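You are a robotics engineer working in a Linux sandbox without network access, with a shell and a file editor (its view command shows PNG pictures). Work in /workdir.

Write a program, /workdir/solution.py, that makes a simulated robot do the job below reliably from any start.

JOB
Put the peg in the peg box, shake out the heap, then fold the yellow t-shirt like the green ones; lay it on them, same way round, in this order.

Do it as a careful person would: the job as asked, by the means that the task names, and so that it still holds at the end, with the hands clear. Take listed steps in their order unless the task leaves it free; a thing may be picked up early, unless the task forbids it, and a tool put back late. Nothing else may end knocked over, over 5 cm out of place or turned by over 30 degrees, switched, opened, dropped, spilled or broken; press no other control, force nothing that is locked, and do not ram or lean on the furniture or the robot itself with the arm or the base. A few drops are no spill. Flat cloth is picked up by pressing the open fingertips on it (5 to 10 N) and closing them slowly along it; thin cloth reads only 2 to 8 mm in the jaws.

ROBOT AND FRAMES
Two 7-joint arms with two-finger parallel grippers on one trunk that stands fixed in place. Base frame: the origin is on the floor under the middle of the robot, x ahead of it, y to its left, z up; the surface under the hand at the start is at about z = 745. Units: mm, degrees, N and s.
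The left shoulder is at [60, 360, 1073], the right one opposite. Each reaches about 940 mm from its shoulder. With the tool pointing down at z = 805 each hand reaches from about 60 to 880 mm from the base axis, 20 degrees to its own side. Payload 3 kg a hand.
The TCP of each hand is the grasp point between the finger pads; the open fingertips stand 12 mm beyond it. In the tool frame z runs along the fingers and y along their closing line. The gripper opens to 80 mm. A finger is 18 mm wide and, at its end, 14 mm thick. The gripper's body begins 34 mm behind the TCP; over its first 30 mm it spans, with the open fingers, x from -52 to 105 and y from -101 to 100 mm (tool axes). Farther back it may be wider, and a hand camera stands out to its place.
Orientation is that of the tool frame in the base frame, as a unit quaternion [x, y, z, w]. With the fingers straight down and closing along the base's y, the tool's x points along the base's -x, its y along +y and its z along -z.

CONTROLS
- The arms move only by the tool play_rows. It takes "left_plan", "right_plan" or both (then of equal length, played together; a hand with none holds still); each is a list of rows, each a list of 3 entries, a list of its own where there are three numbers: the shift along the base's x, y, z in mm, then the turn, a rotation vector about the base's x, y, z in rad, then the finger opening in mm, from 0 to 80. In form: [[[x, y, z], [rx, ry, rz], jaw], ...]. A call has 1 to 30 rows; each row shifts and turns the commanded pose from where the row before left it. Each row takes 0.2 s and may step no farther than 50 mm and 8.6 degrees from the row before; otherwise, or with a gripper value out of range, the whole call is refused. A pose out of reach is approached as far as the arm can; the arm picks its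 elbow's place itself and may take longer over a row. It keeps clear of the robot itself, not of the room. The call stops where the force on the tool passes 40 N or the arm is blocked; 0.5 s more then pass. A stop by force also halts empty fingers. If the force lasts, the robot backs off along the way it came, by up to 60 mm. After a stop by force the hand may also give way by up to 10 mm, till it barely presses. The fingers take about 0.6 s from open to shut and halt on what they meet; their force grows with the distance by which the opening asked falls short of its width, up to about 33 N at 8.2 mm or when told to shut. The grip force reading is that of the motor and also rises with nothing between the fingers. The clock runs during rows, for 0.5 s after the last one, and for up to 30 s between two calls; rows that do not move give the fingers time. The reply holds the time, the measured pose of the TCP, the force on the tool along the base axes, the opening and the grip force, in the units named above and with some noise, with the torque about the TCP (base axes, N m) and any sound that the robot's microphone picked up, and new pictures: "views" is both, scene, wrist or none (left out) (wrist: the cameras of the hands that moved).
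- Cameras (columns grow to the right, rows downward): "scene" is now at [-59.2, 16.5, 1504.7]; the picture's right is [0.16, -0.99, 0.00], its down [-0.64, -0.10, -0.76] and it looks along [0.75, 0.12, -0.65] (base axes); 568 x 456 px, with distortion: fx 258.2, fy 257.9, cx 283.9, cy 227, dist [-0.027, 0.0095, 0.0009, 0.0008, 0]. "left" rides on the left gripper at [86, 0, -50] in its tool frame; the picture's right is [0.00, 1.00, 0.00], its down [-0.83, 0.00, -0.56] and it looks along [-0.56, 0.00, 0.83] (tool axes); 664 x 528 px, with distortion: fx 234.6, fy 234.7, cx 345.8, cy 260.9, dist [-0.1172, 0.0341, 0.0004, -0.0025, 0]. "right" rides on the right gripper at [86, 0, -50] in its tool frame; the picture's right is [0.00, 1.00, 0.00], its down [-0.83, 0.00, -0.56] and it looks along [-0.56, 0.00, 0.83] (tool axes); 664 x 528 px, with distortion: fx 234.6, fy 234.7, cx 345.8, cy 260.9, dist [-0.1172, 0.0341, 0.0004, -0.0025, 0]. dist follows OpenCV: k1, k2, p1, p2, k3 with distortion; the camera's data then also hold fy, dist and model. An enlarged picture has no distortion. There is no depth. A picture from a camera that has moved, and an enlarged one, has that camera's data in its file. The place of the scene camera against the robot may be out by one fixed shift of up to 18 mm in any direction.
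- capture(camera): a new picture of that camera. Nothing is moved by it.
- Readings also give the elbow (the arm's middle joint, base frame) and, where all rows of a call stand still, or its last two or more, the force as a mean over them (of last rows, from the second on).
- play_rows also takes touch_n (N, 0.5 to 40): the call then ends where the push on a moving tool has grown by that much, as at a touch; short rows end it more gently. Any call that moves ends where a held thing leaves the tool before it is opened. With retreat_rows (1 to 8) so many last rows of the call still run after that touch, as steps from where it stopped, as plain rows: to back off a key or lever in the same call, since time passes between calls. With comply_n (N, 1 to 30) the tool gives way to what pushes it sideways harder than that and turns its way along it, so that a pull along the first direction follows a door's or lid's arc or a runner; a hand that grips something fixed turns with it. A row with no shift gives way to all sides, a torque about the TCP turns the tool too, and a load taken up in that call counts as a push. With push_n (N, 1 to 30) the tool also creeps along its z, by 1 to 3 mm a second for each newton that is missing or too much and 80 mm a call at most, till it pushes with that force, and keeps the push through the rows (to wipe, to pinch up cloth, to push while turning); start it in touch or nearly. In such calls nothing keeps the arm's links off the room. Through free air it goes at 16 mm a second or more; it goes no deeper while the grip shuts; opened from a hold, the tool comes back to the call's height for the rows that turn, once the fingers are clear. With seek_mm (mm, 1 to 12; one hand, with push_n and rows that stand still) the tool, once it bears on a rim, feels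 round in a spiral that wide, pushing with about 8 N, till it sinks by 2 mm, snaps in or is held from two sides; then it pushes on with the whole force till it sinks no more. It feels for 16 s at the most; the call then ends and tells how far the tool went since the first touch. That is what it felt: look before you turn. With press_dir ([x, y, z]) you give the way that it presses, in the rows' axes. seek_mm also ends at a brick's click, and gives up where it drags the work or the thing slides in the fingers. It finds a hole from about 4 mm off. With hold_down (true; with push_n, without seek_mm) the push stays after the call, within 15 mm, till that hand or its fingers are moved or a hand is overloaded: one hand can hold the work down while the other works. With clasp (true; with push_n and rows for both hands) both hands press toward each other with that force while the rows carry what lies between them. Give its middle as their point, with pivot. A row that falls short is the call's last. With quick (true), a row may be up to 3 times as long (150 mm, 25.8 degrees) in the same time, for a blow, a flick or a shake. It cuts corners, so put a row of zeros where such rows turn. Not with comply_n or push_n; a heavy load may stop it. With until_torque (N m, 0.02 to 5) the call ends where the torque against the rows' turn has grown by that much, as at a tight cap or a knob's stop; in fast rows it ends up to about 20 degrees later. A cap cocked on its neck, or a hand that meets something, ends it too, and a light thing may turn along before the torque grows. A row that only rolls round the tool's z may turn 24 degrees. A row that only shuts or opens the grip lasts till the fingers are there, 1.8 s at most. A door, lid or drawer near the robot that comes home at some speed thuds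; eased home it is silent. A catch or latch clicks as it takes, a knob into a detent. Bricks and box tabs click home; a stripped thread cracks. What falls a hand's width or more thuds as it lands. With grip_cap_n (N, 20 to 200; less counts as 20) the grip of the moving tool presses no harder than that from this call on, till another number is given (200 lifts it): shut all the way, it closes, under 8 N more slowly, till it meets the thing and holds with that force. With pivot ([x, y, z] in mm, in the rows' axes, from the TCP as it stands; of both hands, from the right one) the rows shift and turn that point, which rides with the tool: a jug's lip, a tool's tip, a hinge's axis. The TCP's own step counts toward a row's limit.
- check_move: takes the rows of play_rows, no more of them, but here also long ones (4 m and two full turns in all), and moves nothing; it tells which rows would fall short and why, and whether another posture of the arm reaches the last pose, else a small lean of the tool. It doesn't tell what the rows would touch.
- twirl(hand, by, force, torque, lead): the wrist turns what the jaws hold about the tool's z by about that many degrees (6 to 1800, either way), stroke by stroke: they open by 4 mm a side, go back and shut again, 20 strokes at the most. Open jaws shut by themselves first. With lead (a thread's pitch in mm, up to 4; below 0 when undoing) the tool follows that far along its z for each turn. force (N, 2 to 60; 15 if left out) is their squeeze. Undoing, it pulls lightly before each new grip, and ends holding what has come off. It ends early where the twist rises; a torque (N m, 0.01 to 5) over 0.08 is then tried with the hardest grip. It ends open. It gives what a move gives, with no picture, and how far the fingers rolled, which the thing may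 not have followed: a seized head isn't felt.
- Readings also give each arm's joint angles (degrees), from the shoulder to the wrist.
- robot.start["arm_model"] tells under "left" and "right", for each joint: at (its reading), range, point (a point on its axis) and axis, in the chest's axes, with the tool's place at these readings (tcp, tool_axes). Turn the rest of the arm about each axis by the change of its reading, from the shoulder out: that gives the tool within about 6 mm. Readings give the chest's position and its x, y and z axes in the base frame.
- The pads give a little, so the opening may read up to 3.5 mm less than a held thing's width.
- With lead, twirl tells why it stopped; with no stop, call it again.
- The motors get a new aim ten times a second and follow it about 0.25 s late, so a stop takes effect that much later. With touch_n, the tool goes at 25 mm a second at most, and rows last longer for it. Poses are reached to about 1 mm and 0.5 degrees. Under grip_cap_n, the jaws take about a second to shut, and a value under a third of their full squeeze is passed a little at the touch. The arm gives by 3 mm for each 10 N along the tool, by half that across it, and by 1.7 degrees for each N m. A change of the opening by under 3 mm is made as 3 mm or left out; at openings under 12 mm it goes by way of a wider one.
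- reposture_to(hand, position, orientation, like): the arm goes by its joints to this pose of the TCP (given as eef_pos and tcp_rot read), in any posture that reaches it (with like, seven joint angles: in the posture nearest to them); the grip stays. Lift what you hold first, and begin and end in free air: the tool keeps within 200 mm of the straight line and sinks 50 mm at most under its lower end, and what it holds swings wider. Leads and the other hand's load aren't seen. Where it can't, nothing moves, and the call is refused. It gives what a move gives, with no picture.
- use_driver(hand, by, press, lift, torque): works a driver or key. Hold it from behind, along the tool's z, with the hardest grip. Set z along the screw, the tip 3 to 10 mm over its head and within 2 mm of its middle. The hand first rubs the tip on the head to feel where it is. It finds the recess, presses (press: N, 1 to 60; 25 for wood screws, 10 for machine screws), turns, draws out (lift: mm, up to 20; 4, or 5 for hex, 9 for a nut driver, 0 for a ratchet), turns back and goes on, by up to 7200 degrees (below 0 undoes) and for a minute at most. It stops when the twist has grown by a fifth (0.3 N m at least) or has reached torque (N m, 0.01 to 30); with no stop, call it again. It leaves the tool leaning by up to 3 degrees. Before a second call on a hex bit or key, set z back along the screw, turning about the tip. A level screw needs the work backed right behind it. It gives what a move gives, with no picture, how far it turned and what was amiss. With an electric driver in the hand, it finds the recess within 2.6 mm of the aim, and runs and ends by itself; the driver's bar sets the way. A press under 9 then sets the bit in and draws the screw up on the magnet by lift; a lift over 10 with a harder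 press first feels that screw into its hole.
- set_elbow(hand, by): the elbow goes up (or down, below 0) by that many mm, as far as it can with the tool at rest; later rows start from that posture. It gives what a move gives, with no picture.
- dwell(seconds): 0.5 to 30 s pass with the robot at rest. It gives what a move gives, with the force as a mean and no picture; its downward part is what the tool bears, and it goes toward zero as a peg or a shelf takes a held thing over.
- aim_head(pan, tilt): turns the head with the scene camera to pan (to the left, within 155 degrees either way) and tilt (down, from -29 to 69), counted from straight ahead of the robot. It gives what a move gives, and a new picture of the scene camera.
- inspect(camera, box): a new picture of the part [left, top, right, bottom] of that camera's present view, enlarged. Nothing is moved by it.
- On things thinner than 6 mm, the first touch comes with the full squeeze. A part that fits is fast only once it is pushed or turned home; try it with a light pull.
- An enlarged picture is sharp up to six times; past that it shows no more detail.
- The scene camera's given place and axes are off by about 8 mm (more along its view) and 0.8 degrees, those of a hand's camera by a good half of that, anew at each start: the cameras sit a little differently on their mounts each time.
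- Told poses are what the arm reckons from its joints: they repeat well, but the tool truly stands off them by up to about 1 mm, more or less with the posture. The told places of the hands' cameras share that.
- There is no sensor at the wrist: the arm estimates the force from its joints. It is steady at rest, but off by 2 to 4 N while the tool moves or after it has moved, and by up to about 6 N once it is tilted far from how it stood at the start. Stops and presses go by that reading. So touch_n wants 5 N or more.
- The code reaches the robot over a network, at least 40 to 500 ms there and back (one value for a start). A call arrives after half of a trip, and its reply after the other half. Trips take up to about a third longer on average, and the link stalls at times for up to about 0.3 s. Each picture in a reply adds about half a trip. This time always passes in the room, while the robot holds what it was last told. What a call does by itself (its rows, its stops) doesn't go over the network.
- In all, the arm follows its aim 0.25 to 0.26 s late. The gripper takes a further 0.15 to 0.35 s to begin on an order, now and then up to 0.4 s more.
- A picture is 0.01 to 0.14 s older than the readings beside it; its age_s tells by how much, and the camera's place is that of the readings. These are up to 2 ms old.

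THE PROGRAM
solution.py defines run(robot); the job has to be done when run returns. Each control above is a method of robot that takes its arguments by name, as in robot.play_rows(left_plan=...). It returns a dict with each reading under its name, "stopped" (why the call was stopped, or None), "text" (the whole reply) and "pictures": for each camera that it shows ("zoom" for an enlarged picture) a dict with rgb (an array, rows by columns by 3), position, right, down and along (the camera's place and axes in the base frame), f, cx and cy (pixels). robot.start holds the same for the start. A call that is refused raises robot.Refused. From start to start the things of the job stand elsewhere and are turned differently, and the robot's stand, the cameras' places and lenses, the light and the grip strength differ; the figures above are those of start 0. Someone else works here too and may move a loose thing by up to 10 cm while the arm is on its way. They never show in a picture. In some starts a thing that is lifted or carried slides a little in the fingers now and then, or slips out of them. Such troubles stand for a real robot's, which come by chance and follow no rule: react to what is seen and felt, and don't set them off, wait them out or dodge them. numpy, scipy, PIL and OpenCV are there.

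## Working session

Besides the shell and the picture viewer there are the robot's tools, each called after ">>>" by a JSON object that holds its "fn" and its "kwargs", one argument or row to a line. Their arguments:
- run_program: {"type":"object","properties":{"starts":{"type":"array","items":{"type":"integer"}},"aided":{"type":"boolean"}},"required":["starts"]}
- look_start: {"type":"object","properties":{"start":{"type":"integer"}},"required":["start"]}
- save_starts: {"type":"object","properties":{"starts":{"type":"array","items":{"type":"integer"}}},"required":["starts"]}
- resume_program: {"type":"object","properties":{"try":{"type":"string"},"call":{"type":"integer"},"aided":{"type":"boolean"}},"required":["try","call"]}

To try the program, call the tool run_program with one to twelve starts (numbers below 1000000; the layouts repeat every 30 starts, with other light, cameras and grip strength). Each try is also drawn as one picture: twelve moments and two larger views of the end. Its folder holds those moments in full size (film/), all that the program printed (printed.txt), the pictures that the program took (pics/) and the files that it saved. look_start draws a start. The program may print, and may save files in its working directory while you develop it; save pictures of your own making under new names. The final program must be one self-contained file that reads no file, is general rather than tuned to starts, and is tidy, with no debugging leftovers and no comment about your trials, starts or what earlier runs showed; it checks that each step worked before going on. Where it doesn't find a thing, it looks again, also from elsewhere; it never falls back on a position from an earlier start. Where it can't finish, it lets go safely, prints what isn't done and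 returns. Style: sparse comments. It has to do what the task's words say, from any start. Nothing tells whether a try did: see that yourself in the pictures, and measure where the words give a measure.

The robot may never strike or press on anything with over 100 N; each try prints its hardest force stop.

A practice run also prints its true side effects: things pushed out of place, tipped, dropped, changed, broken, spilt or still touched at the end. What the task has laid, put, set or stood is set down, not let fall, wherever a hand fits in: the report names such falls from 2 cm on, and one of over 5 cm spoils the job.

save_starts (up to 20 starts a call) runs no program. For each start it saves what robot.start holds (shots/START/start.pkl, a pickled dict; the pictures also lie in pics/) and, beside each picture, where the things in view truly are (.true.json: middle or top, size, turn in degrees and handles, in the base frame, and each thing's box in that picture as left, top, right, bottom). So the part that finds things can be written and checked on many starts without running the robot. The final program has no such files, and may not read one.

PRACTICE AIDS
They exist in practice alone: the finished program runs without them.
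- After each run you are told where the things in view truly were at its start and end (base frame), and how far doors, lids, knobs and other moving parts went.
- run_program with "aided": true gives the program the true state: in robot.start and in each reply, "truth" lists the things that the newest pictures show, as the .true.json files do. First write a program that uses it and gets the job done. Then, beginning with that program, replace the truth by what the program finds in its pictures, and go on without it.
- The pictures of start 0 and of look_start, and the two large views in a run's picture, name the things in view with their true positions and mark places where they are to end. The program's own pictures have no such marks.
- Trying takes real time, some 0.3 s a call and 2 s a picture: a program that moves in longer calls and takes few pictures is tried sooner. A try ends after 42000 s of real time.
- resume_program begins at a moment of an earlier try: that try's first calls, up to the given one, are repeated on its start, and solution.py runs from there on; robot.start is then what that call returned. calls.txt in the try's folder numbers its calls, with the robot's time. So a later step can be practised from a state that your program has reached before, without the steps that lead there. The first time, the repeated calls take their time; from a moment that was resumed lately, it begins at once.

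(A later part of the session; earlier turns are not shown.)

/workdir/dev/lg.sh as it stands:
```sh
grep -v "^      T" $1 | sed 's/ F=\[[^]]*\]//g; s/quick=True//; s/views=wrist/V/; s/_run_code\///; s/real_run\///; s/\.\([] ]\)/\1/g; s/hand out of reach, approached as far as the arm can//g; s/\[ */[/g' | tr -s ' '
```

```bash
cd /workdir; for k in 0 14 9 27 1; do echo == $k; sh dev/lg.sh runs/008_start$k/log.txt | grep -E "TEXT|STUCK|repost" | grep -v "push_n" | cut -c1-380; done
```

```text
== 0
#12 +120 t=27.7 [fold/fold_side] rows=9 | l [405 40 824] o=3.0 q=[2, 18, 37, 148, 6, 7, 30] | r [678 78 772] o=3.0 q=[38, 61, -4, 66, 4, 51, 33] TEXT ['stops so far: 1, the hardest at 45 N']
#13 +126 t=29.6 [fold/fold_side/let_go] rows=4 | r [679 50 850] o=30.1 q=[36, 49, -4, 76, 4, 54, 31] TEXT ['stops so far: 1, the hardest at 45 N']
#14 +135 t=32.5 [fold/fold_side] rows=11 | l [404 9 776] o=3.0 q=[42, 29, 5, 125, -23, 43, 67] | r [560 -190 945] o=30.1 q=[27, 6, -9, 130, 1, 42, 18] TEXT ['stops so far: 1, the hardest at 45 N']
#15 +141 t=34.3 [fold/fold_side/let_go] rows=4 | l [404 -18 841] o=30.1 q=[43, 23, 7, 122, -19, 52, 65] TEXT ['left : row 4 (row 4: the arm would meet the other arm; short by 13.0 mm and 0.0 degrees)', 'stops so far: 1, the hardest at 45 N']
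#16 +146 t=35.2 [fold/view_cloth/look] V rows=8 | l [404 -18 840] o=30.1 q=[43, 23, 7, 122, -19, 52, 65] | r [560 -190 945] o=30.1 q=[27, 6, -9, 130, 1, 42, 18] TEXT ['left : row 1 (row 1: the arm would meet the other arm; short by 14.0 mm and 0.0 degrees)', 'stops so far: 1, the hardest at 45 N']
#17 +156 t=39.4 [fold/fold_side/pinch] rows=8 | l [431 -18 839] o=40.0 q=[42, 24, 6, 119, -19, 51, 64] | r [547 -190 936] o=40.0 q=[-48, 16, 68, 132, -21, 44, 32] TEXT ['left : row 3 (row 3: the arm would meet the other arm; short by 55.0 mm and 6.0 degrees)', 'right : row 3 (row 3: the arm would meet the other arm; short by 21.0 mm and 3.0 degrees)', 'stops so far: 2, the hard
#18 +162 t=41.4 [fold/fold_side/put_down/let_go] rows=4 | l [429 -21 869] o=40.0 q=[42, 21, 7, 119, -18, 54, 63] | r [547 -192 980] o=40.0 q=[-59, 7, 78, 131, -9, 48, 23] TEXT ['left : row 3 (row 3: the arm would meet the other arm; short by 15.0 mm and 0.0 degrees)', 'stops so far: 2, the hardest at 45 N']
#19 +170 t=43.7 [fold/view_cloth/look] V rows=8 | l [520 390 1034] o=80.0 q=[14, -12, -18, 138, -4, 54, -45] | r [607 -18 1142] o=80.0 q=[-6, 39, 57, 66, -20, 102, 45] TEXT ['stops so far: 2, the hardest at 45 N']
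#20 +177 t=47.3 [fold/view_cloth/tidy] reposture_to hand=right position=[606.7, -18.5, 1141.6] orientation=[0.0, 0.989, -0.001, -0.147] like=[-31.99125029339264, -10, 0, 130, 0, 60, -31.99125029339264] TEXT ['stops so far: 2, the hardest at 45 N']
#21 +185 t=50.7 [fold/fold_side/pinch] rows=11 | l [678 -137 770] o=40.0 q=[43, 68, -6, 55, 2, 51, 39] | r [406 -199 768] o=40.0 q=[22, 17, 1, 156, -5, 5, 28] TEXT ['stops so far: 2, the hardest at 45 N']
#23 +197 t=55.0 [fold/fold_side] rows=9 | l [679 -56 767] o=3.0 q=[36, 59, -4, 71, 4, 49, 31] | r [408 -21 822] o=3.0 q=[14, 18, 28, 145, 16, 8, 25] TEXT ['stops so far: 2, the hardest at 45 N']
#24 +201 t=56.9 [fold/fold_side/let_go] rows=4 | l [680 -27 844] o=30.1 q=[35, 48, -4, 79, 4, 52, 29] TEXT ['stops so far: 2, the hardest at 45 N']
#25 +207 t=59.7 [fold/fold_side] rows=11 | l [560 212 946] o=30.1 q=[25, 5, -9, 131, 1, 42, 15] | r [406 10 776] o=3.0 q=[52, 30, -3, 122, -16, 43, 63] TEXT ['stops so far: 2, the hardest at 45 N']
#26 +213 t=61.8 [fold/fold_side/let_go] rows=4 | r [407 36 842] o=30.1 q=[53, 24, -1, 119, -14, 52, 62] TEXT ['right : row 4 (row 4: the arm would meet the other arm; short by 12.0 mm and 0.0 degrees)', 'stops so far: 2, the hardest at 45 N']
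#27 +216 t=62.6 [fold/view_cloth/look] V rows=7 | l [560 212 946] o=30.1 q=[25, 5, -9, 131, 1, 42, 15] | r [407 36 842] o=30.1 q=[53, 24, -1, 119, -14, 52, 62] TEXT ['right : row 1 (row 1: the arm would meet the other arm; short by 12.0 mm and 0.0 degrees)', 'stops so far: 2, the hardest at 45 N']
#28 +226 t=67.4 [fold/fold_length/pinch] rows=11 | l [720 75 770] o=40.0 q=[-7, 61, 36, 84, -32, 42, -53] | r [721 -75 771] o=40.0 q=[6, 54, 19, 85, -9, 38, -66] TEXT ['stops so far: 2, the hardest at 45 N']
#30 +238 t=72.8 [fold/fold_length] rows=16 | l [425 73 782] o=3.0 q=[18, 25, 10, 135, -119, 5, 55] | r [425 -75 783] o=3.0 q=[63, 27, -26, 152, -19, -20, -29] TEXT ['stops so far: 3, the hardest at 45 N']
#32 +246 t=75.4 [fold/fold_length/let_go] rows=4 | l [397 74 861] o=40.0 q=[24, 7, 5, 149, -83, 1, 22] | r [397 -75 861] o=40.0 q=[89, 9, -48, 160, -8, -8, -38] TEXT ['stops so far: 3, the hardest at 45 N']
#33 +257 t=78.9 [fold/view_cloth/look] V rows=11 | l [519 391 1034] o=80.0 q=[7, -12, -11, 138, -3, 53, -46] | r [585 -0 1142] o=80.0 q=[66, 34, -52, 69, 32, 104, 18] TEXT ['stops so far: 3, the hardest at 45 N']
#34 +265 t=81.8 [fold/view_cloth/tidy] reposture_to hand=right position=[584.8, -0.1, 1142.0] orientation=[0.001, 0.989, 0.0, -0.148] like=[-34.44174742242855, -10, 0, 130, 0, 60, -34.55761346891448] TEXT ['stops so far: 3, the hardest at 45 N']
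#35 +273 t=84.0 [view_pile/look] V rows=7 | l [512 469 1072] o=80.0 q=[0, -4, -12, 120, -4, 80, -10] | r [520 -389 1034] o=80.0 q=[10, -12, -13, 138, -3, 54, -46] TEXT ['stops so far: 3, the hardest at 45 N']
#36 +283 t=88.0 [stack/pinch] rows=11 | l [407 70 777] o=49.9 q=[34, 23, 6, 151, 9, -8, -59] | r [408 -71 777] o=49.9 q=[33, 23, 8, 151, 12, -9, -61] TEXT ['stops so far: 3, the hardest at 45 N']
#40 +299 t=93.2 [stack] rows=9 | l [540 71 1023] o=3.0 q=[9, 3, 20, 123, 10, 48, -67] | r [541 -71 1025] o=3.0 q=[13, 3, 15, 123, 10, 49, -67] TEXT ['stops so far: 3, the hardest at 45 N']
#43 +314 t=99.3 [stack] rows=25 | l [500 551 815] o=3.0 q=[-13, 30, -11, 115, 8, 66, -110] | r [516 403 812] o=3.0 q=[38, 85, 43, 46, 6, 19, -74] TEXT ['stops so far: 3, the hardest at 45 N']
#45 +326 t=101.8 [stack/let_go] rows=4 | l [526 555 893] o=49.9 q=[-13, 25, -11, 109, 6, 77, -108] | r [544 408 889] o=50.6 q=[40, 80, 40, 39, 5, 27, -69] TEXT ['stops so far: 3, the hardest at 45 N']
#46 +336 t=105.5 [look] V rows=13 | l [512 469 1072] o=80.0 q=[0, -4, -12, 120, -4, 80, -10] | r [520 -390 1035] o=50.6 q=[-34, -14, 30, 137, 8, 54, -55] TEXT ['stops so far: 3, the hardest at 45 N']
#47 +348 t=108.4 [_run_code] views=both rows=9 | l [520 541 1135] o=80.0 q=[-1, -12, -18, 121, -4, 69, -62] | r [473 270 855] o=50.6 q=[27, 53, 35, 85, -28, 39, -21] TEXT ['stops so far: 3, the hardest at 45 N']
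== 14
#4 +50 t=12.1 [dry_start/lay_flat] rows=17 | l [767 149 1124] o=3.0 q=[14, 38, 4, 54, -2, 87, -72] | r [768 -149 1124] o=3.0 q=[13, 38, 5, 54, -3, 86, -71] TEXT ['stops so far: 1, the hardest at 46 N']
#7 +67 t=15.7 [dry_start/lay_flat] rows=13 | l [380 150 765] o=3.0 q=[28, 18, 2, 156, -8, 5, -50] | r [379 -149 765] o=3.0 q=[27, 18, 3, 156, -8, 5, -50] TEXT ['stops so far: 1, the hardest at 46 N']
#8 +76 t=18.2 [dry_start/lay_flat/let_go] rows=4 | l [352 149 843] o=40.0 q=[25, -1, 10, 163, 0, 17, -54] | r [353 -149 843] o=40.0 q=[23, 0, 12, 163, 1, 17, -55] TEXT ['stops so far: 1, the hardest at 46 N']
#9 +91 t=21.5 [dry_start/view_cloth/look] V rows=9 | l [519 390 1034] o=80.0 q=[3, -12, -7, 138, -2, 54, -47] | r [588 0 1142] o=80.0 q=[24, 26, 10, 70, 5, 98, 33] TEXT ['stops so far: 1, the hardest at 46 N']
#10 +103 t=24.7 [fold/fold_side/pinch] rows=8 | l [409 213 770] o=40.0 q=[17, 17, 3, 157, -12, 5, 32] | r [679 150 771] o=40.0 q=[40, 68, 0, 55, -9, 48, 46] TEXT ['stops so far: 1, the hardest at 46 N']
#12 +122 t=29.1 [fold/fold_side] rows=9 | l [409 39 823] o=3.0 q=[5, 18, 34, 147, 11, 7, 26] | r [682 78 772] o=3.0 q=[32, 62, 4, 65, -5, 52, 37] TEXT ['stops so far: 1, the hardest at 46 N']
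#13 +127 t=31.1 [fold/fold_side/let_go] rows=4 | r [681 50 850] o=30.0 q=[29, 50, 5, 75, -4, 54, 35] TEXT ['stops so far: 1, the hardest at 46 N']
#14 +136 t=34.0 [fold/fold_side] rows=11 | l [409 8 776] o=3.0 q=[46, 29, 1, 125, -20, 42, 65] | r [561 -189 945] o=30.0 q=[15, 6, 3, 130, 0, 43, 19] TEXT ['stops so far: 1, the hardest at 46 N']
#15 +140 t=35.8 [fold/fold_side/let_go] rows=4 | l [409 -18 840] o=30.0 q=[47, 23, 3, 122, -17, 51, 63] TEXT ['left : row 4 (row 4: the arm would meet the other arm; short by 13.0 mm and 0.0 degrees)', 'stops so far: 1, the hardest at 46 N']
#16 +144 t=36.6 [fold/view_cloth/look] V rows=8 | l [409 -18 840] o=30.0 q=[47, 23, 3, 122, -17, 51, 63] | r [560 -190 945] o=30.0 q=[15, 6, 3, 130, 0, 43, 19] TEXT ['left : row 1 (row 1: the arm would meet the other arm; short by 15.0 mm and 0.0 degrees)', 'stops so far: 1, the hardest at 46 N']
#17 +154 t=40.6 [fold/fold_side/pinch] rows=7 | l [420 -18 839] o=40.0 q=[46, 24, 3, 121, -17, 51, 63] | r [602 -174 916] o=40.0 q=[-48, 47, 74, 117, -54, 60, 45] TEXT ['left : row 2 (row 2: the arm would meet the other arm; short by 70.0 mm and 8.0 degrees)', 'stops so far: 1, the hardest at 46 N']
#18 +158 t=42.2 [fold/fold_side/put_down/let_go] rows=4 | l [419 -18 918] o=40.0 q=[46, 15, 4, 120, -15, 60, 60] | r [602 -174 995] o=40.0 q=[-53, 42, 83, 115, -47, 67, 42] TEXT ['stops so far: 1, the hardest at 46 N']
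#19 +166 t=44.6 [fold/view_cloth/look] V rows=8 | l [520 390 1034] o=80.0 q=[25, -14, -28, 138, -7, 54, -43] | r [610 -26 1142] o=80.0 q=[-12, 46, 71, 66, -31, 104, 50] TEXT ['stops so far: 1, the hardest at 46 N']
#20 +173 t=47.8 [fold/view_cloth/tidy] reposture_to hand=right position=[610.2, -26.4, 1141.8] orientation=[0.001, 0.989, 0.001, -0.145] like=[-31.229479495947693, -10, 0, 130, 0, 60, -31.345345542433627] TEXT ['stops so far: 1, the hardest at 46 N']
#21 +188 t=51.5 [fold/fold_side/pinch] rows=11 | l [682 -134 770] o=40.0 q=[45, 69, -12, 54, 8, 52, 37] | r [407 -199 769] o=40.0 q=[21, 17, 2, 156, -4, 6, 27] TEXT ['stops so far: 1, the hardest at 46 N']
#23 +264 t=56.0 [fold/fold_side] rows=9 | l [682 -59 769] o=3.0 q=[40, 60, -9, 69, 10, 51, 29] | r [405 -26 820] o=3.0 q=[13, 18, 28, 146, 17, 7, 23] TEXT ['stops so far: 1, the hardest at 46 N']
#24 +300 t=57.8 [fold/fold_side/let_go] rows=4 | l [682 -31 846] o=30.0 q=[39, 49, -10, 78, 9, 53, 27] TEXT ['stops so far: 1, the hardest at 46 N']
#25 +309 t=60.6 [fold/fold_side] rows=11 | l [560 209 946] o=30.0 q=[34, 5, -17, 131, 2, 42, 15] | r [406 4 776] o=3.0 q=[52, 30, -3, 123, -16, 42, 63] TEXT ['stops so far: 1, the hardest at 46 N']
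#26 +314 t=62.6 [fold/fold_side/let_go] rows=4 | r [405 31 841] o=30.0 q=[53, 24, -1, 120, -14, 52, 62] TEXT ['right : row 4 (row 4: the arm would meet the other arm; short by 13.0 mm and 0.0 degrees)', 'stops so far: 1, the hardest at 46 N']
#27 +317 t=63.4 [fold/view_cloth/look] V rows=7 | l [560 209 946] o=30.0 q=[34, 5, -17, 131, 2, 42, 15] | r [405 31 842] o=30.0 q=[53, 24, -1, 120, -14, 52, 62] TEXT ['right : row 1 (row 1: the arm would meet the other arm; short by 13.0 mm and 0.0 degrees)', 'stops so far: 1, the hardest at 46 N']
#28 +331 t=69.1 [fold/fold_length/pinch] rows=11 | l [325 74 770] o=40.0 q=[17, 21, 18, 157, -29, -3, -26] | r [326 -76 770] o=40.0 q=[21, 20, 25, 158, 20, -4, -65] TEXT ['stops so far: 1, the hardest at 46 N']
#30 +355 t=74.7 [fold/fold_length] rows=15 | l [705 74 782] o=3.0 q=[-3, 67, 38, 66, -20, 70, -61] | r [706 -75 780] o=3.0 q=[9, 61, 16, 65, 1, 69, -71] TEXT ['stops so far: 1, the hardest at 46 N']
#32 +409 t=76.7 [fold/fold_length/let_go] rows=4 | l [733 74 861] o=40.0 q=[0, 66, 38, 54, -18, 82, -62] | r [734 -75 856] o=40.0 q=[9, 59, 16, 57, 2, 77, -70] TEXT ['stops so far: 1, the hardest at 46 N']
#33 +426 t=79.2 [fold/view_cloth/look] V rows=8 | l [520 390 1034] o=80.0 q=[-44, -15, 39, 137, 11, 55, -58] | r [588 -0 1143] o=80.0 q=[27, 26, 5, 69, 6, 98, 32] TEXT ['stops so far: 1, the hardest at 46 N']
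#34 +435 t=81.7 [fold/view_cloth/tidy] reposture_to hand=left position=[520.0, 390.2, 1034.4] orientation=[0.384, 0.923, -0.001, -0.002] like=[-3.756201999423404, -10, 0, 130, 0, 60, -48.93420976287799] TEXT ['stops so far: 1, the hardest at 46 N']
#35 +446 t=83.9 [view_pile/look] V rows=7 | l [460 455 1072] o=80.0 q=[-11, -13, 0, 130, -3, 79, -10] | r [520 -390 1035] o=80.0 q=[11, -12, -14, 137, -4, 54, -45] TEXT ['stops so far: 1, the hardest at 46 N']
#36 +476 t=87.7 [stack/pinch] rows=10 | l [718 70 776] o=50.0 q=[8, 58, 17, 74, -2, 55, -70] | r [717 -71 776] o=50.0 q=[18, 56, 3, 75, 12, 54, -76] TEXT ['stops so far: 1, the hardest at 46 N']
#40 +636 t=94.1 [stack] rows=9 | l [586 71 1029] o=3.0 q=[2, 10, 25, 114, 6, 52, -66] | r [583 -71 1025] o=3.0 q=[21, 9, 5, 115, 10, 52, -69] TEXT ['stops so far: 1, the hardest at 46 N']
#43 +762 t=100.8 [stack] rows=25 | l [461 529 817] o=3.0 q=[-17, 23, -5, 125, 1, 61, -111] | r [464 381 814] o=3.0 q=[41, 71, 29, 59, 16, 32, -58] TEXT ['stops so far: 1, the hardest at 46 N']
#45 +830 t=104.1 [stack/let_go] rows=4 | l [490 530 895] o=49.6 q=[-16, 18, -5, 119, 0, 73, -110] | r [491 382 892] o=49.8 q=[40, 66, 28, 55, 15, 40, -54] TEXT ['stops so far: 1, the hardest at 46 N']
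#46 +840 t=107.3 [look] V rows=12 | l [460 455 1072] o=79.6 q=[-10, -13, -1, 131, -3, 78, -10] | r [520 -390 1035] o=49.8 q=[-7, -12, 3, 137, 1, 54, -49] TEXT ['stops so far: 1, the hardest at 46 N']
#47 +850 t=110.2 [_run_code] views=both rows=9 | l [520 541 1134] o=79.6 q=[-9, -11, -11, 121, -2, 69, -64] | r [423 256 855] o=49.8 q=[38, 41, 21, 98, -12, 30, -26] TEXT ['stops so far: 1, the hardest at 46 N']
== 9
#4 +83 t=13.4 [dry_start/lay_flat] rows=16 | l [708 -94 1124] o=3.0 q=[28, 39, 10, 57, -7, 69, -52] | r [709 -406 1121] o=3.0 q=[-5, 16, 1, 88, 0, 74, -93] TEXT ['stops so far: 1, the hardest at 40 N']
#7 +106 t=18.4 [dry_start/lay_flat] rows=13 | l [325 -96 765] o=3.0 q=[48, 30, 10, 129, -14, 21, -19] | r [327 -405 768] o=3.0 q=[-8, 9, 0, 169, 1, 10, -100] TEXT ['stops so far: 1, the hardest at 40 N']
#8 +116 t=20.8 [dry_start/lay_flat/let_go] rows=4 | l [297 -96 843] o=40.0 q=[46, 18, 15, 134, -10, 28, -20] | r [299 -406 845] o=40.0 q=[-9, -11, -1, 170, 0, 41, -100] TEXT ['stops so far: 1, the hardest at 40 N']
#9 +129 t=23.9 [dry_start/view_cloth/look] V rows=10 | l [519 390 1035] o=79.9 q=[12, -13, -15, 138, -4, 54, -45] | r [531 -251 1142] o=79.9 q=[-8, -3, 19, 109, 4, 90, 10] TEXT ['stops so far: 1, the hardest at 40 N']
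#10 +139 t=28.1 [fold/fold_side/pinch] rows=10 | l [351 -34 769] o=40.0 q=[43, 26, 8, 136, -13, 17, 63] | r [625 -99 770] o=40.0 q=[10, 41, 14, 108, -17, 32, 36] TEXT ['stops so far: 1, the hardest at 40 N']
#12 +154 t=33.6 [fold/fold_side] rows=12 | l [351 -105 824] o=3.0 q=[35, 24, 20, 135, 1, 9, 52] | r [624 -64 771] o=3.0 q=[14, 42, 13, 105, -17, 34, 38] TEXT ['stops so far: 2, the hardest at 48 N']
#13 +159 t=35.8 [fold/fold_side/let_go] rows=4 | r [624 -92 849] o=29.9 q=[9, 31, 16, 110, -13, 40, 34] TEXT ['stops so far: 2, the hardest at 48 N']
#14 +167 t=39.0 [fold/fold_side] rows=11 | l [351 -134 775] o=3.0 q=[58, 39, 3, 105, -13, 53, 71] | r [560 -332 945] o=29.9 q=[-10, 2, 13, 135, 0, 41, 3] TEXT ['stops so far: 2, the hardest at 48 N']
#15 +172 t=41.2 [fold/fold_side/let_go] rows=4 | l [351 -162 853] o=29.9 q=[59, 34, 4, 100, -12, 63, 70] TEXT ['stops so far: 2, the hardest at 48 N']
#16 +180 t=44.3 [fold/view_cloth/look] V rows=10 | l [520 390 1035] o=79.9 q=[26, -14, -28, 138, -8, 54, -42] | r [530 -124 1142] o=79.9 q=[0, 4, 24, 101, 5, 90, 24] TEXT ['stops so far: 2, the hardest at 48 N']
#17 +193 t=49.6 [fold/fold_side/pinch] rows=12 | l [620 -274 772] o=40.0 q=[60, 73, -17, 54, -16, 29, 63] | r [352 -339 770] o=40.0 q=[-2, 11, 0, 169, -23, 0, 20] TEXT ['stops so far: 2, the hardest at 48 N']
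< truncated lines 74-81 >
... short by 9.0 mm and 1.0 degrees)", 'stops so far: 3, the hardest at 48 N']
#29 +286 t=84.5 [fold/view_cloth/look] V rows=10 | l [520 390 1035] o=79.9 q=[50, -20, -51, 137, -19, 56, -34] | r [531 -139 1142] o=79.9 q=[-82, -36, 84, 99, 35, 102, -2] TEXT ['stops so far: 3, the hardest at 48 N']
#30 +295 t=88.0 [fold/view_cloth/tidy] reposture_to hand=left position=[519.9, 390.1, 1034.7] orientation=[0.382, 0.924, 0.001, 0.001] like=[-3.7446114055879245, -10, 0, 130, 0, 60, -48.66696281447002] TEXT ['stops so far: 3, the hardest at 48 N']
#31 +305 t=92.1 [fold/view_cloth/tidy] reposture_to hand=right position=[531.5, -139.1, 1142.5] orientation=[-0.002, 0.989, 0.0, -0.148] like=[-25.10331439154676, -10, 0, 130, 0, 60, -24.871582535489793] TEXT ['stops so far: 3, the hardest at 48 N']
#32 +313 t=94.2 [view_pile/look] V rows=5 | l [474 143 1072] o=79.9 q=[5, -4, 18, 121, 8, 78, 21] | r [521 -390 1035] o=79.9 q=[-1, -12, -2, 138, 0, 54, -48] TEXT ['stops so far: 3, the hardest at 48 N']
#33 +327 t=99.9 [stack/pinch] rows=11 | l [401 -68 777] o=50.0 q=[36, 31, 8, 130, -46, 5, -1] | r [398 -211 777] o=50.0 q=[32, 19, 2, 147, 115, 1, -169] TEXT ['stops so far: 3, the hardest at 48 N']
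#37 +347 t=106.2 [stack] rows=8 | l [406 -70 777] o=3.0 q=[31, 32, 13, 129, -43, 7, -5] | r [410 -210 806] o=3.0 q=[26, 10, 4, 157, 60, 5, -118] TEXT ['left : row 1 (row 1: the arm would meet the other arm; short by 28.0 mm and 3.0 degrees)', 'stops so far: 3, the hardest at 48 N']
#40 +373 t=112.8 [stack] rows=19 | l [480 211 815] o=3.0 q=[-22, 29, 36, 127, -1, 56, -76] | r [477 70 815] o=3.0 q=[34, 38, 4, 101, 27, 60, -67] TEXT ['stops so far: 3, the hardest at 48 N']
#42 +389 t=115.9 [stack/let_go] rows=4 | l [509 210 893] o=49.7 q=[-24, 22, 38, 121, 2, 67, -77] | r [505 68 893] o=50.0 q=[34, 34, 3, 96, 26, 70, -64] TEXT ['stops so far: 3, the hardest at 48 N']
#43 +403 t=119.4 [look] V rows=9 | l [474 142 1073] o=79.6 q=[-15, -6, 39, 121, 10, 78, 19] | r [520 -389 1036] o=50.0 q=[17, -13, -20, 137, -5, 54, -44] TEXT ['stops so far: 3, the hardest at 48 N']
#44 +416 t=122.5 [_run_code] views=both rows=6 | l [519 542 1135] o=79.6 q=[-29, -11, 7, 121, 1, 70, -67] | r [436 -57 855] o=50.0 q=[40, 10, 0, 144, 38, 18, -85] TEXT ['stops so far: 3, the hardest at 48 N']
== 27
#4 +54 t=12.8 [dry_start/lay_flat] rows=17 | l [813 -12 1139] o=3.0 q=[15, 41, 17, 59, -14, 50, -57] | r [817 -283 1135] o=3.0 q=[5, 36, 0, 58, 0, 77, -84] TEXT ['stops so far: 1, the hardest at 46 N']
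#7 +74 t=17.1 [dry_start/lay_flat] rows=13 | l [422 -15 765] o=3.0 q=[28, 31, 14, 130, -22, 21, -27] | r [423 -284 764] o=3.0 q=[10, 17, 0, 158, 0, 3, -78] TEXT ['stops so far: 1, the hardest at 46 N']
#8 +82 t=19.4 [dry_start/lay_flat/let_go] rows=4 | l [395 -15 842] o=39.9 q=[24, 17, 22, 136, -14, 28, -30] | r [395 -284 842] o=39.9 q=[10, -3, 2, 166, 1, 16, -78] TEXT ['stops so far: 1, the hardest at 46 N']
#9 +97 t=22.2 [dry_start/view_cloth/look] V rows=9 | l [520 389 1036] o=80.1 q=[-5, -12, 1, 138, 0, 54, -49] | r [640 -149 1143] o=80.1 q=[15, 22, 3, 74, 4, 98, 19] TEXT ['stops so far: 1, the hardest at 46 N']
#10 +112 t=25.8 [fold/fold_side/pinch] rows=8 | l [459 66 769] o=39.9 q=[20, 27, 12, 135, -18, 18, 50] | r [733 2 769] o=39.9 q=[27, 63, 2, 63, -2, 53, 29] TEXT ['stops so far: 1, the hardest at 46 N']
#12 +130 t=30.6 [fold/fold_side] rows=12 | l [460 0 825] o=3.0 q=[10, 24, 28, 135, 2, 13, 33] | r [732 38 772] o=3.0 q=[29, 66, 2, 58, -2, 53, 31] TEXT ['stops so far: 2, the hardest at 46 N']
#13 +135 t=32.8 [fold/fold_side/let_go] rows=4 | r [732 10 849] o=30.0 q=[27, 54, 2, 68, -2, 55, 29] TEXT ['stops so far: 2, the hardest at 46 N']
#14 +144 t=36.0 [fold/fold_side] rows=11 | l [459 -31 775] o=3.0 q=[43, 36, 4, 111, -21, 49, 63] | r [560 -230 945] o=30.0 q=[14, 4, 0, 133, 0, 41, 15] TEXT ['stops so far: 2, the hardest at 46 N']
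#15 +150 t=38.1 [fold/fold_side/let_go] rows=4 | l [459 -55 828] o=30.0 q=[43, 32, 5, 108, -19, 56, 62] TEXT ['left : row 4 (row 4: the arm would meet the other arm; short by 25.0 mm and 0.0 degrees)', 'stops so far: 2, the hardest at 46 N']
#16 +155 t=39.1 [fold/view_cloth/look] V rows=9 | l [459 -55 828] o=30.0 q=[43, 32, 5, 108, -19, 56, 62] | r [560 -229 946] o=30.0 q=[15, 4, 0, 133, 0, 41, 15] TEXT ['left : row 1 (row 1: the arm would meet the other arm; short by 26.0 mm and 0.0 degrees)', 'stops so far: 2, the hardest at 46 N']
#17 +161 t=41.3 [fold/fold_side/pinch] rows=9 | l [459 -55 828] o=39.9 q=[43, 32, 5, 108, -19, 56, 62] | r [560 -229 946] o=39.9 q=[15, 4, 0, 133, 0, 41, 15] TEXT ['left : row 1 (row 1: the arm would meet the other arm; short by 7.0 mm and 0.0 degrees)', 'stops so far: 2, the hardest at 46 N']
#18 +165 t=42.9 [fold/fold_side/put_down/let_go] rows=4 | l [458 -55 907] o=39.9 q=[43, 24, 7, 108, -17, 64, 60] | r [560 -229 1023] o=39.9 q=[14, -2, 0, 128, 0, 53, 14] TEXT ['stops so far: 2, the hardest at 46 N']
#19 +172 t=45.6 [fold/view_cloth/look] V rows=8 | l [520 390 1034] o=80.1 q=[14, -13, -17, 138, -4, 54, -45] | r [631 -36 1142] o=80.1 q=[22, 29, 6, 64, 5, 99, 28] TEXT ['stops so far: 2, the hardest at 46 N']
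#20 +185 t=50.9 [fold/fold_side/pinch] rows=11 | l [727 -173 771] o=39.9 q=[40, 73, -2, 53, -32, 27, 58] | r [459 -238 768] o=39.9 q=[15, 20, 0, 150, -1, 9, 18] TEXT ['stops so far: 2, the hardest at 46 N']
#22 +200 t=56.1 [fold/fold_side] rows=11 | l [730 -97 772] o=3.0 q=[26, 68, 13, 58, -17, 42, 49] | r [457 -59 822] o=3.0 q=[11, 19, 24, 141, 20, 12, 14] TEXT ['stops so far: 2, the hardest at 46 N']
#23 +205 t=58.5 [fold/fold_side/let_go] rows=4 | l [730 -69 849] o=30.0 q=[22, 55, 14, 70, -15, 43, 48] TEXT ['stops so far: 2, the hardest at 46 N']
#24 +212 t=61.6 [fold/fold_side] rows=11 | l [560 171 946] o=30.0 q=[-1, 8, 22, 129, -4, 43, 24] | r [458 -30 776] o=3.0 q=[49, 31, -6, 121, -16, 42, 57] TEXT ['stops so far: 2, the hardest at 46 N']
#25 +217 t=63.6 [fold/fold_side/let_go] rows=4 | r [457 -4 839] o=30.0 q=[50, 25, -5, 119, -15, 50, 56] TEXT ['right : row 4 (row 4: the arm would meet the other arm; short by 15.0 mm and 0.0 degrees)', 'stops so far: 2, the hardest at 46 N']
#26 +220 t=64.6 [fold/view_cloth/look] V rows=7 | l [560 171 946] o=30.0 q=[-1, 8, 22, 129, -4, 43, 24] | r [457 -4 840] o=30.0 q=[50, 25, -5, 119, -15, 51, 56] TEXT ['right : row 1 (row 1: the arm would meet the other arm; short by 15.0 mm and 0.0 degrees)', 'stops so far: 2, the hardest at 46 N']
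#27 +230 t=69.6 [fold/fold_length/pinch] rows=11 | l [776 37 771] o=39.9 q=[1, 73, 36, 58, -31, 54, -57] | r [775 -112 771] o=39.9 q=[5, 61, 17, 71, -8, 46, -71] TEXT ['stops so far: 2, the hardest at 46 N']
#29 +246 t=76.0 [fold/fold_length] rows=15 | l [426 36 775] o=3.0 q=[24, 28, 9, 132, -111, 6, 51] | r [426 -114 778] o=3.0 q=[48, 26, -13, 156, -5, -24, -47] TEXT ['stops so far: 2, the hardest at 46 N']
#31 +254 t=78.8 [fold/fold_length/let_go] rows=4 | l [398 36 854] o=39.9 q=[26, 11, 8, 145, -80, 4, 23] | r [398 -113 856] o=39.9 q=[68, 6, -26, 164, 11, -12, -59] TEXT ['stops so far: 2, the hardest at 46 N']
#32 +267 t=82.6 [fold/view_cloth/look] V rows=11 | l [520 390 1035] o=80.1 q=[-2, -12, -1, 138, 0, 54, -48] | r [633 -42 1141] o=80.1 q=[60, 43, -61, 60, 41, 109, 11] TEXT ['stops so far: 2, the hardest at 46 N']
#33 +278 t=86.3 [fold/view_cloth/tidy] reposture_to hand=right position=[632.6, -42.0, 1140.8] orientation=[0.001, 0.99, 0.003, -0.144] like=[-29.046107527749164, -10, 0, 130, 0, 60, -29.16185653790418] TEXT ['stops so far: 2, the hardest at 46 N']
#34 +286 t=88.7 [view_pile/look] V rows=6 | l [577 277 1072] o=80.1 q=[2, 6, 6, 108, 1, 82, 8] | r [519 -391 1035] o=80.1 q=[4, -12, -8, 138, -2, 54, -47] TEXT ['stops so far: 2, the hardest at 46 N']
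#35 +296 t=92.6 [stack/pinch] rows=10 | l [401 33 771] o=50.1 q=[23, 25, 17, 144, 2, 5, -53] | r [402 -108 771] o=50.1 q=[24, 21, 15, 150, 35, 4, -86] TEXT ['stops so far: 2, the hardest at 46 N']
#39 +311 t=97.5 [stack] rows=9 | l [531 34 1029] o=3.0 q=[9, 4, 23, 121, 8, 49, -62] | r [532 -109 1029] o=3.0 q=[24, -1, 1, 128, 11, 49, -71] TEXT ['stops so far: 3, the hardest at 46 N']
#42 +325 t=103.1 [stack] rows=18 | l [574 353 815] o=3.0 q=[-4, 33, 1, 109, 10, 67, -94] | r [582 209 815] o=3.0 q=[34, 65, 14, 55, 16, 65, -61] TEXT ['stops so far: 3, the hardest at 46 N']
#44 +337 t=105.9 [stack/let_go] rows=4 | l [601 355 893] o=50.1 q=[-4, 29, 2, 102, 9, 78, -92] | r [610 211 893] o=50.4 q=[32, 59, 15, 56, 17, 64, -61] TEXT ['stops so far: 3, the hardest at 46 N']
#45 +348 t=109.0 [look] V rows=10 | l [577 277 1073] o=80.1 q=[10, 5, -2, 108, 2, 82, 7] | r [520 -390 1034] o=50.4 q=[5, -12, -9, 138, -1, 54, -47] TEXT ['stops so far: 3, the hardest at 46 N']
#46 +362 t=112.1 [_run_code] views=both rows=7 | l [520 540 1135] o=80.1 q=[-1, -12, -18, 122, -4, 69, -62] | r [539 78 856] o=50.4 q=[31, 31, 10, 112, 12, 27, -61] TEXT ['stops so far: 3, the hardest at 46 N']
== 1
#15 +142 t=35.0 [fold/fold_side/let_go] rows=4 | l [416 -21 837] o=29.9 q=[42, 24, 7, 120, -20, 52, 65] TEXT ['left : row 4 (row 4: the arm would meet the other arm; short by 16.0 mm and 0.0 degrees)']
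#16 +147 t=35.9 [fold/view_cloth/look] V rows=8 | l [416 -21 837] o=29.9 q=[42, 24, 7, 120, -20, 52, 65] | r [561 -192 945] o=29.9 q=[16, 6, 1, 130, 0, 43, 17] TEXT ['left : row 1 (row 1: the arm would meet the other arm; short by 18.0 mm and 0.0 degrees)']
#17 +156 t=39.8 [fold/fold_side/pinch] rows=8 | l [439 -22 836] o=40.0 q=[41, 26, 7, 118, -19, 51, 65] | r [551 -193 937] o=40.0 q=[-51, 17, 70, 132, -24, 44, 33] TEXT ['right : row 3 (row 3: the arm would meet the other arm; short by 14.0 mm and 2.0 degrees)', 'stops so far: 1', 'stopped in row 3 (left hand): the arm was blocked (arm near the other arm); the commanded pose is 
#18 +162 t=42.2 [fold/fold_side/put_down/let_go] rows=4 | l [438 -24 915] o=40.0 q=[0, 28, 53, 115, -36, 67, 75] | r [551 -193 1015] o=40.0 q=[-77, 10, 97, 128, -13, 53, 25] TEXT ['stops so far: 1']
#19 +170 t=44.9 [fold/view_cloth/look] V rows=8 | l [519 390 1035] o=80.1 q=[-30, -14, 26, 138, 7, 54, -54] | r [615 -22 1142] o=80.1 q=[-5, 41, 57, 63, -22, 103, 44] TEXT ['stops so far: 1']
#20 +176 t=47.7 [fold/view_cloth/tidy] reposture_to hand=right position=[615.2, -22.3, 1142.5] orientation=[-0.001, 0.989, 0.0, -0.148] like=[-31.31002804150586, -10, 0, 130, 0, 60, -31.194161995019925] TEXT ['stops so far: 1']
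#21 +186 t=51.1 [fold/fold_side/pinch] rows=11 | l [690 -133 771] o=40.0 q=[27, 70, 20, 55, -32, 51, 54] | r [416 -199 768] o=40.0 q=[21, 18, 1, 155, -4, 6, 26] TEXT ['stops so far: 1']
#23 +209 t=55.8 [fold/fold_side] rows=9 | l [692 -56 769] o=3.0 q=[17, 64, 23, 66, -26, 53, 45] | r [414 -25 822] o=3.0 q=[13, 19, 28, 145, 17, 8, 21] TEXT ['stops so far: 1']
#24 +213 t=57.6 [fold/fold_side/let_go] rows=4 | l [691 -28 847] o=29.9 q=[13, 52, 25, 76, -24, 55, 43] TEXT ['stops so far: 1']
#25 +219 t=60.5 [fold/fold_side] rows=11 | l [561 212 944] o=29.9 q=[-19, 7, 36, 131, -6, 42, 21] | r [413 6 776] o=3.0 q=[52, 30, -3, 122, -16, 43, 62] TEXT ['stops so far: 1']
#26 +223 t=62.4 [fold/fold_side/let_go] rows=4 | r [413 33 847] o=29.9 q=[53, 24, -1, 119, -14, 53, 61] TEXT ['right : row 4 (row 4: the arm would meet the other arm; short by 7.0 mm and 0.0 degrees)', 'stops so far: 1']
#27 +227 t=63.2 [fold/view_cloth/look] V rows=7 | l [561 212 944] o=29.9 q=[-19, 7, 36, 131, -6, 42, 21] | r [413 33 846] o=29.9 q=[53, 24, -1, 119, -14, 53, 61] TEXT ['right : row 1 (row 1: the arm would meet the other arm; short by 8.0 mm and 0.0 degrees)', 'stops so far: 1']
#29 +233 t=65.9 [fold/fold_length/pinch] rows=11 | l [583 196 930] o=40.0 q=[-34, 18, 52, 126, -19, 43, 20] | r [432 26 846] o=40.0 q=[50, 24, -1, 119, -14, 51, 53] TEXT ['right : row 2 (row 2: the arm would meet the other arm; short by 22.0 mm and 6.0 degrees)', 'stops so far: 1']
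#30 +238 t=67.8 [fold/fold_length/put_down/let_go] rows=4 | l [583 196 1009] o=40.0 q=[-57, 15, 76, 123, -17, 54, 19] | r [431 26 923] o=40.0 q=[50, 16, 0, 118, -13, 60, 51] TEXT ['stops so far: 1']
#31 +244 t=69.8 [fold/view_cloth/look] V rows=6 | l [519 389 1035] o=80.1 q=[-109, 36, 111, 135, -37, 65, -19] | r [596 2 1142] o=80.1 q=[33, 28, -3, 66, 10, 100, 30] TEXT ['stops so far: 1']
#32 +255 t=74.5 [fold/view_cloth/tidy] reposture_to hand=left position=[519.4, 389.2, 1034.6] orientation=[0.384, 0.924, 0.001, 0.0] like=[-3.636894149751643, -10, 0, 130, 0, 60, -48.77091230550087] TEXT ['stops so far: 1']
#33 +263 t=77.8 [fold/fold_length/pinch] rows=10 | l [728 77 771] o=40.0 q=[11, 54, 12, 83, -1, 39, -70] | r [731 -72 770] o=40.0 q=[15, 54, 8, 82, 4, 40, -74] TEXT ['stops so far: 1']
#35 +307 t=83.7 [fold/fold_length] rows=16 | l [424 76 779] o=3.0 q=[57, 27, -19, 152, -9, -20, -38] | r [425 -74 782] o=3.0 q=[57, 26, -17, 152, -4, -19, -43] TEXT ['stops so far: 1']
#37 +313 t=86.0 [fold/fold_length/let_go] rows=4 | l [396 75 857] o=40.0 q=[83, 10, -39, 160, 5, -10, -49] | r [397 -73 860] o=40.0 q=[86, 9, -40, 160, 11, -8, -54] TEXT ['stops so far: 1']
#38 +325 t=89.8 [fold/view_cloth/look] V rows=11 | l [520 391 1035] o=80.1 q=[117, 22, -123, 137, 21, 57, -65] | r [596 3 1142] o=80.1 q=[65, 40, -58, 63, 38, 108, 16] TEXT ['stops so far: 1']
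#39 +336 t=95.0 [fold/view_cloth/tidy] reposture_to hand=left position=[520.0, 391.4, 1034.7] orientation=[0.383, 0.924, -0.001, -0.001] like=[-3.9050020705694597, -10, 0, 130, 0, 60, -48.93322736820446] TEXT ['stops so far: 1']
#40 +344 t=97.5 [fold/view_cloth/tidy] reposture_to hand=right position=[595.7, 2.4, 1142.2] orientation=[-0.001, 0.989, 0.001, -0.149] like=[-34.078274337336396, -10, 0, 130, 0, 60, -33.96240829085046] TEXT ['stops so far: 1']
#41 +354 t=99.7 [view_pile/look] V rows=7 | l [515 396 1072] o=80.1 q=[-6, -5, 2, 122, -1, 80, -3] | r [519 -390 1035] o=80.1 q=[10, -13, -14, 138, -4, 54, -45] TEXT ['stops so far: 1']
#42 +367 t=103.2 [stack/pinch] rows=10 | l [411 74 771] o=49.9 q=[20, 23, 18, 147, 15, 3, -69] | r [409 -69 770] o=49.9 q=[32, 23, 10, 145, 33, 6, -81] TEXT ['stops so far: 1']
#46 +389 t=108.0 [stack] rows=9 | l [539 74 1024] o=3.0 q=[13, 2, 15, 124, 10, 49, -68] | r [540 -69 1025] o=3.0 q=[31, 2, -2, 123, 11, 49, -68] TEXT ['stops so far: 2, the hardest at 47 N']
#49 +409 t=113.3 [stack] rows=21 | l [524 458 816] o=3.0 q=[-3, 29, -8, 117, 4, 65, -111] | r [504 316 815] o=3.0 q=[43, 67, 14, 55, 24, 53, -49] TEXT ['stops so far: 2, the hardest at 47 N']
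#51 +424 t=115.8 [stack/let_go] rows=4 | l [552 454 894] o=50.2 q=[-3, 24, -8, 111, 3, 76, -110] | r [533 312 893] o=49.7 q=[41, 62, 14, 52, 23, 58, -47] TEXT ['stops so far: 2, the hardest at 47 N']
#52 +438 t=118.9 [look] V rows=11 | l [516 397 1072] o=80.1 q=[6, -5, -10, 122, -2, 79, -3] | r [520 -390 1035] o=49.7 q=[7, -12, -10, 138, -2, 53, -46] TEXT ['stops so far: 2, the hardest at 47 N']
#53 +454 t=122.3 [_run_code] views=both rows=8 | l [520 539 1135] o=80.1 q=[2, -12, -22, 122, -5, 69, -62] | r [478 197 855] o=49.7 q=[41, 37, 11, 102, 4, 29, -43] TEXT ['stops so far: 2, the hardest at 47 N']
```

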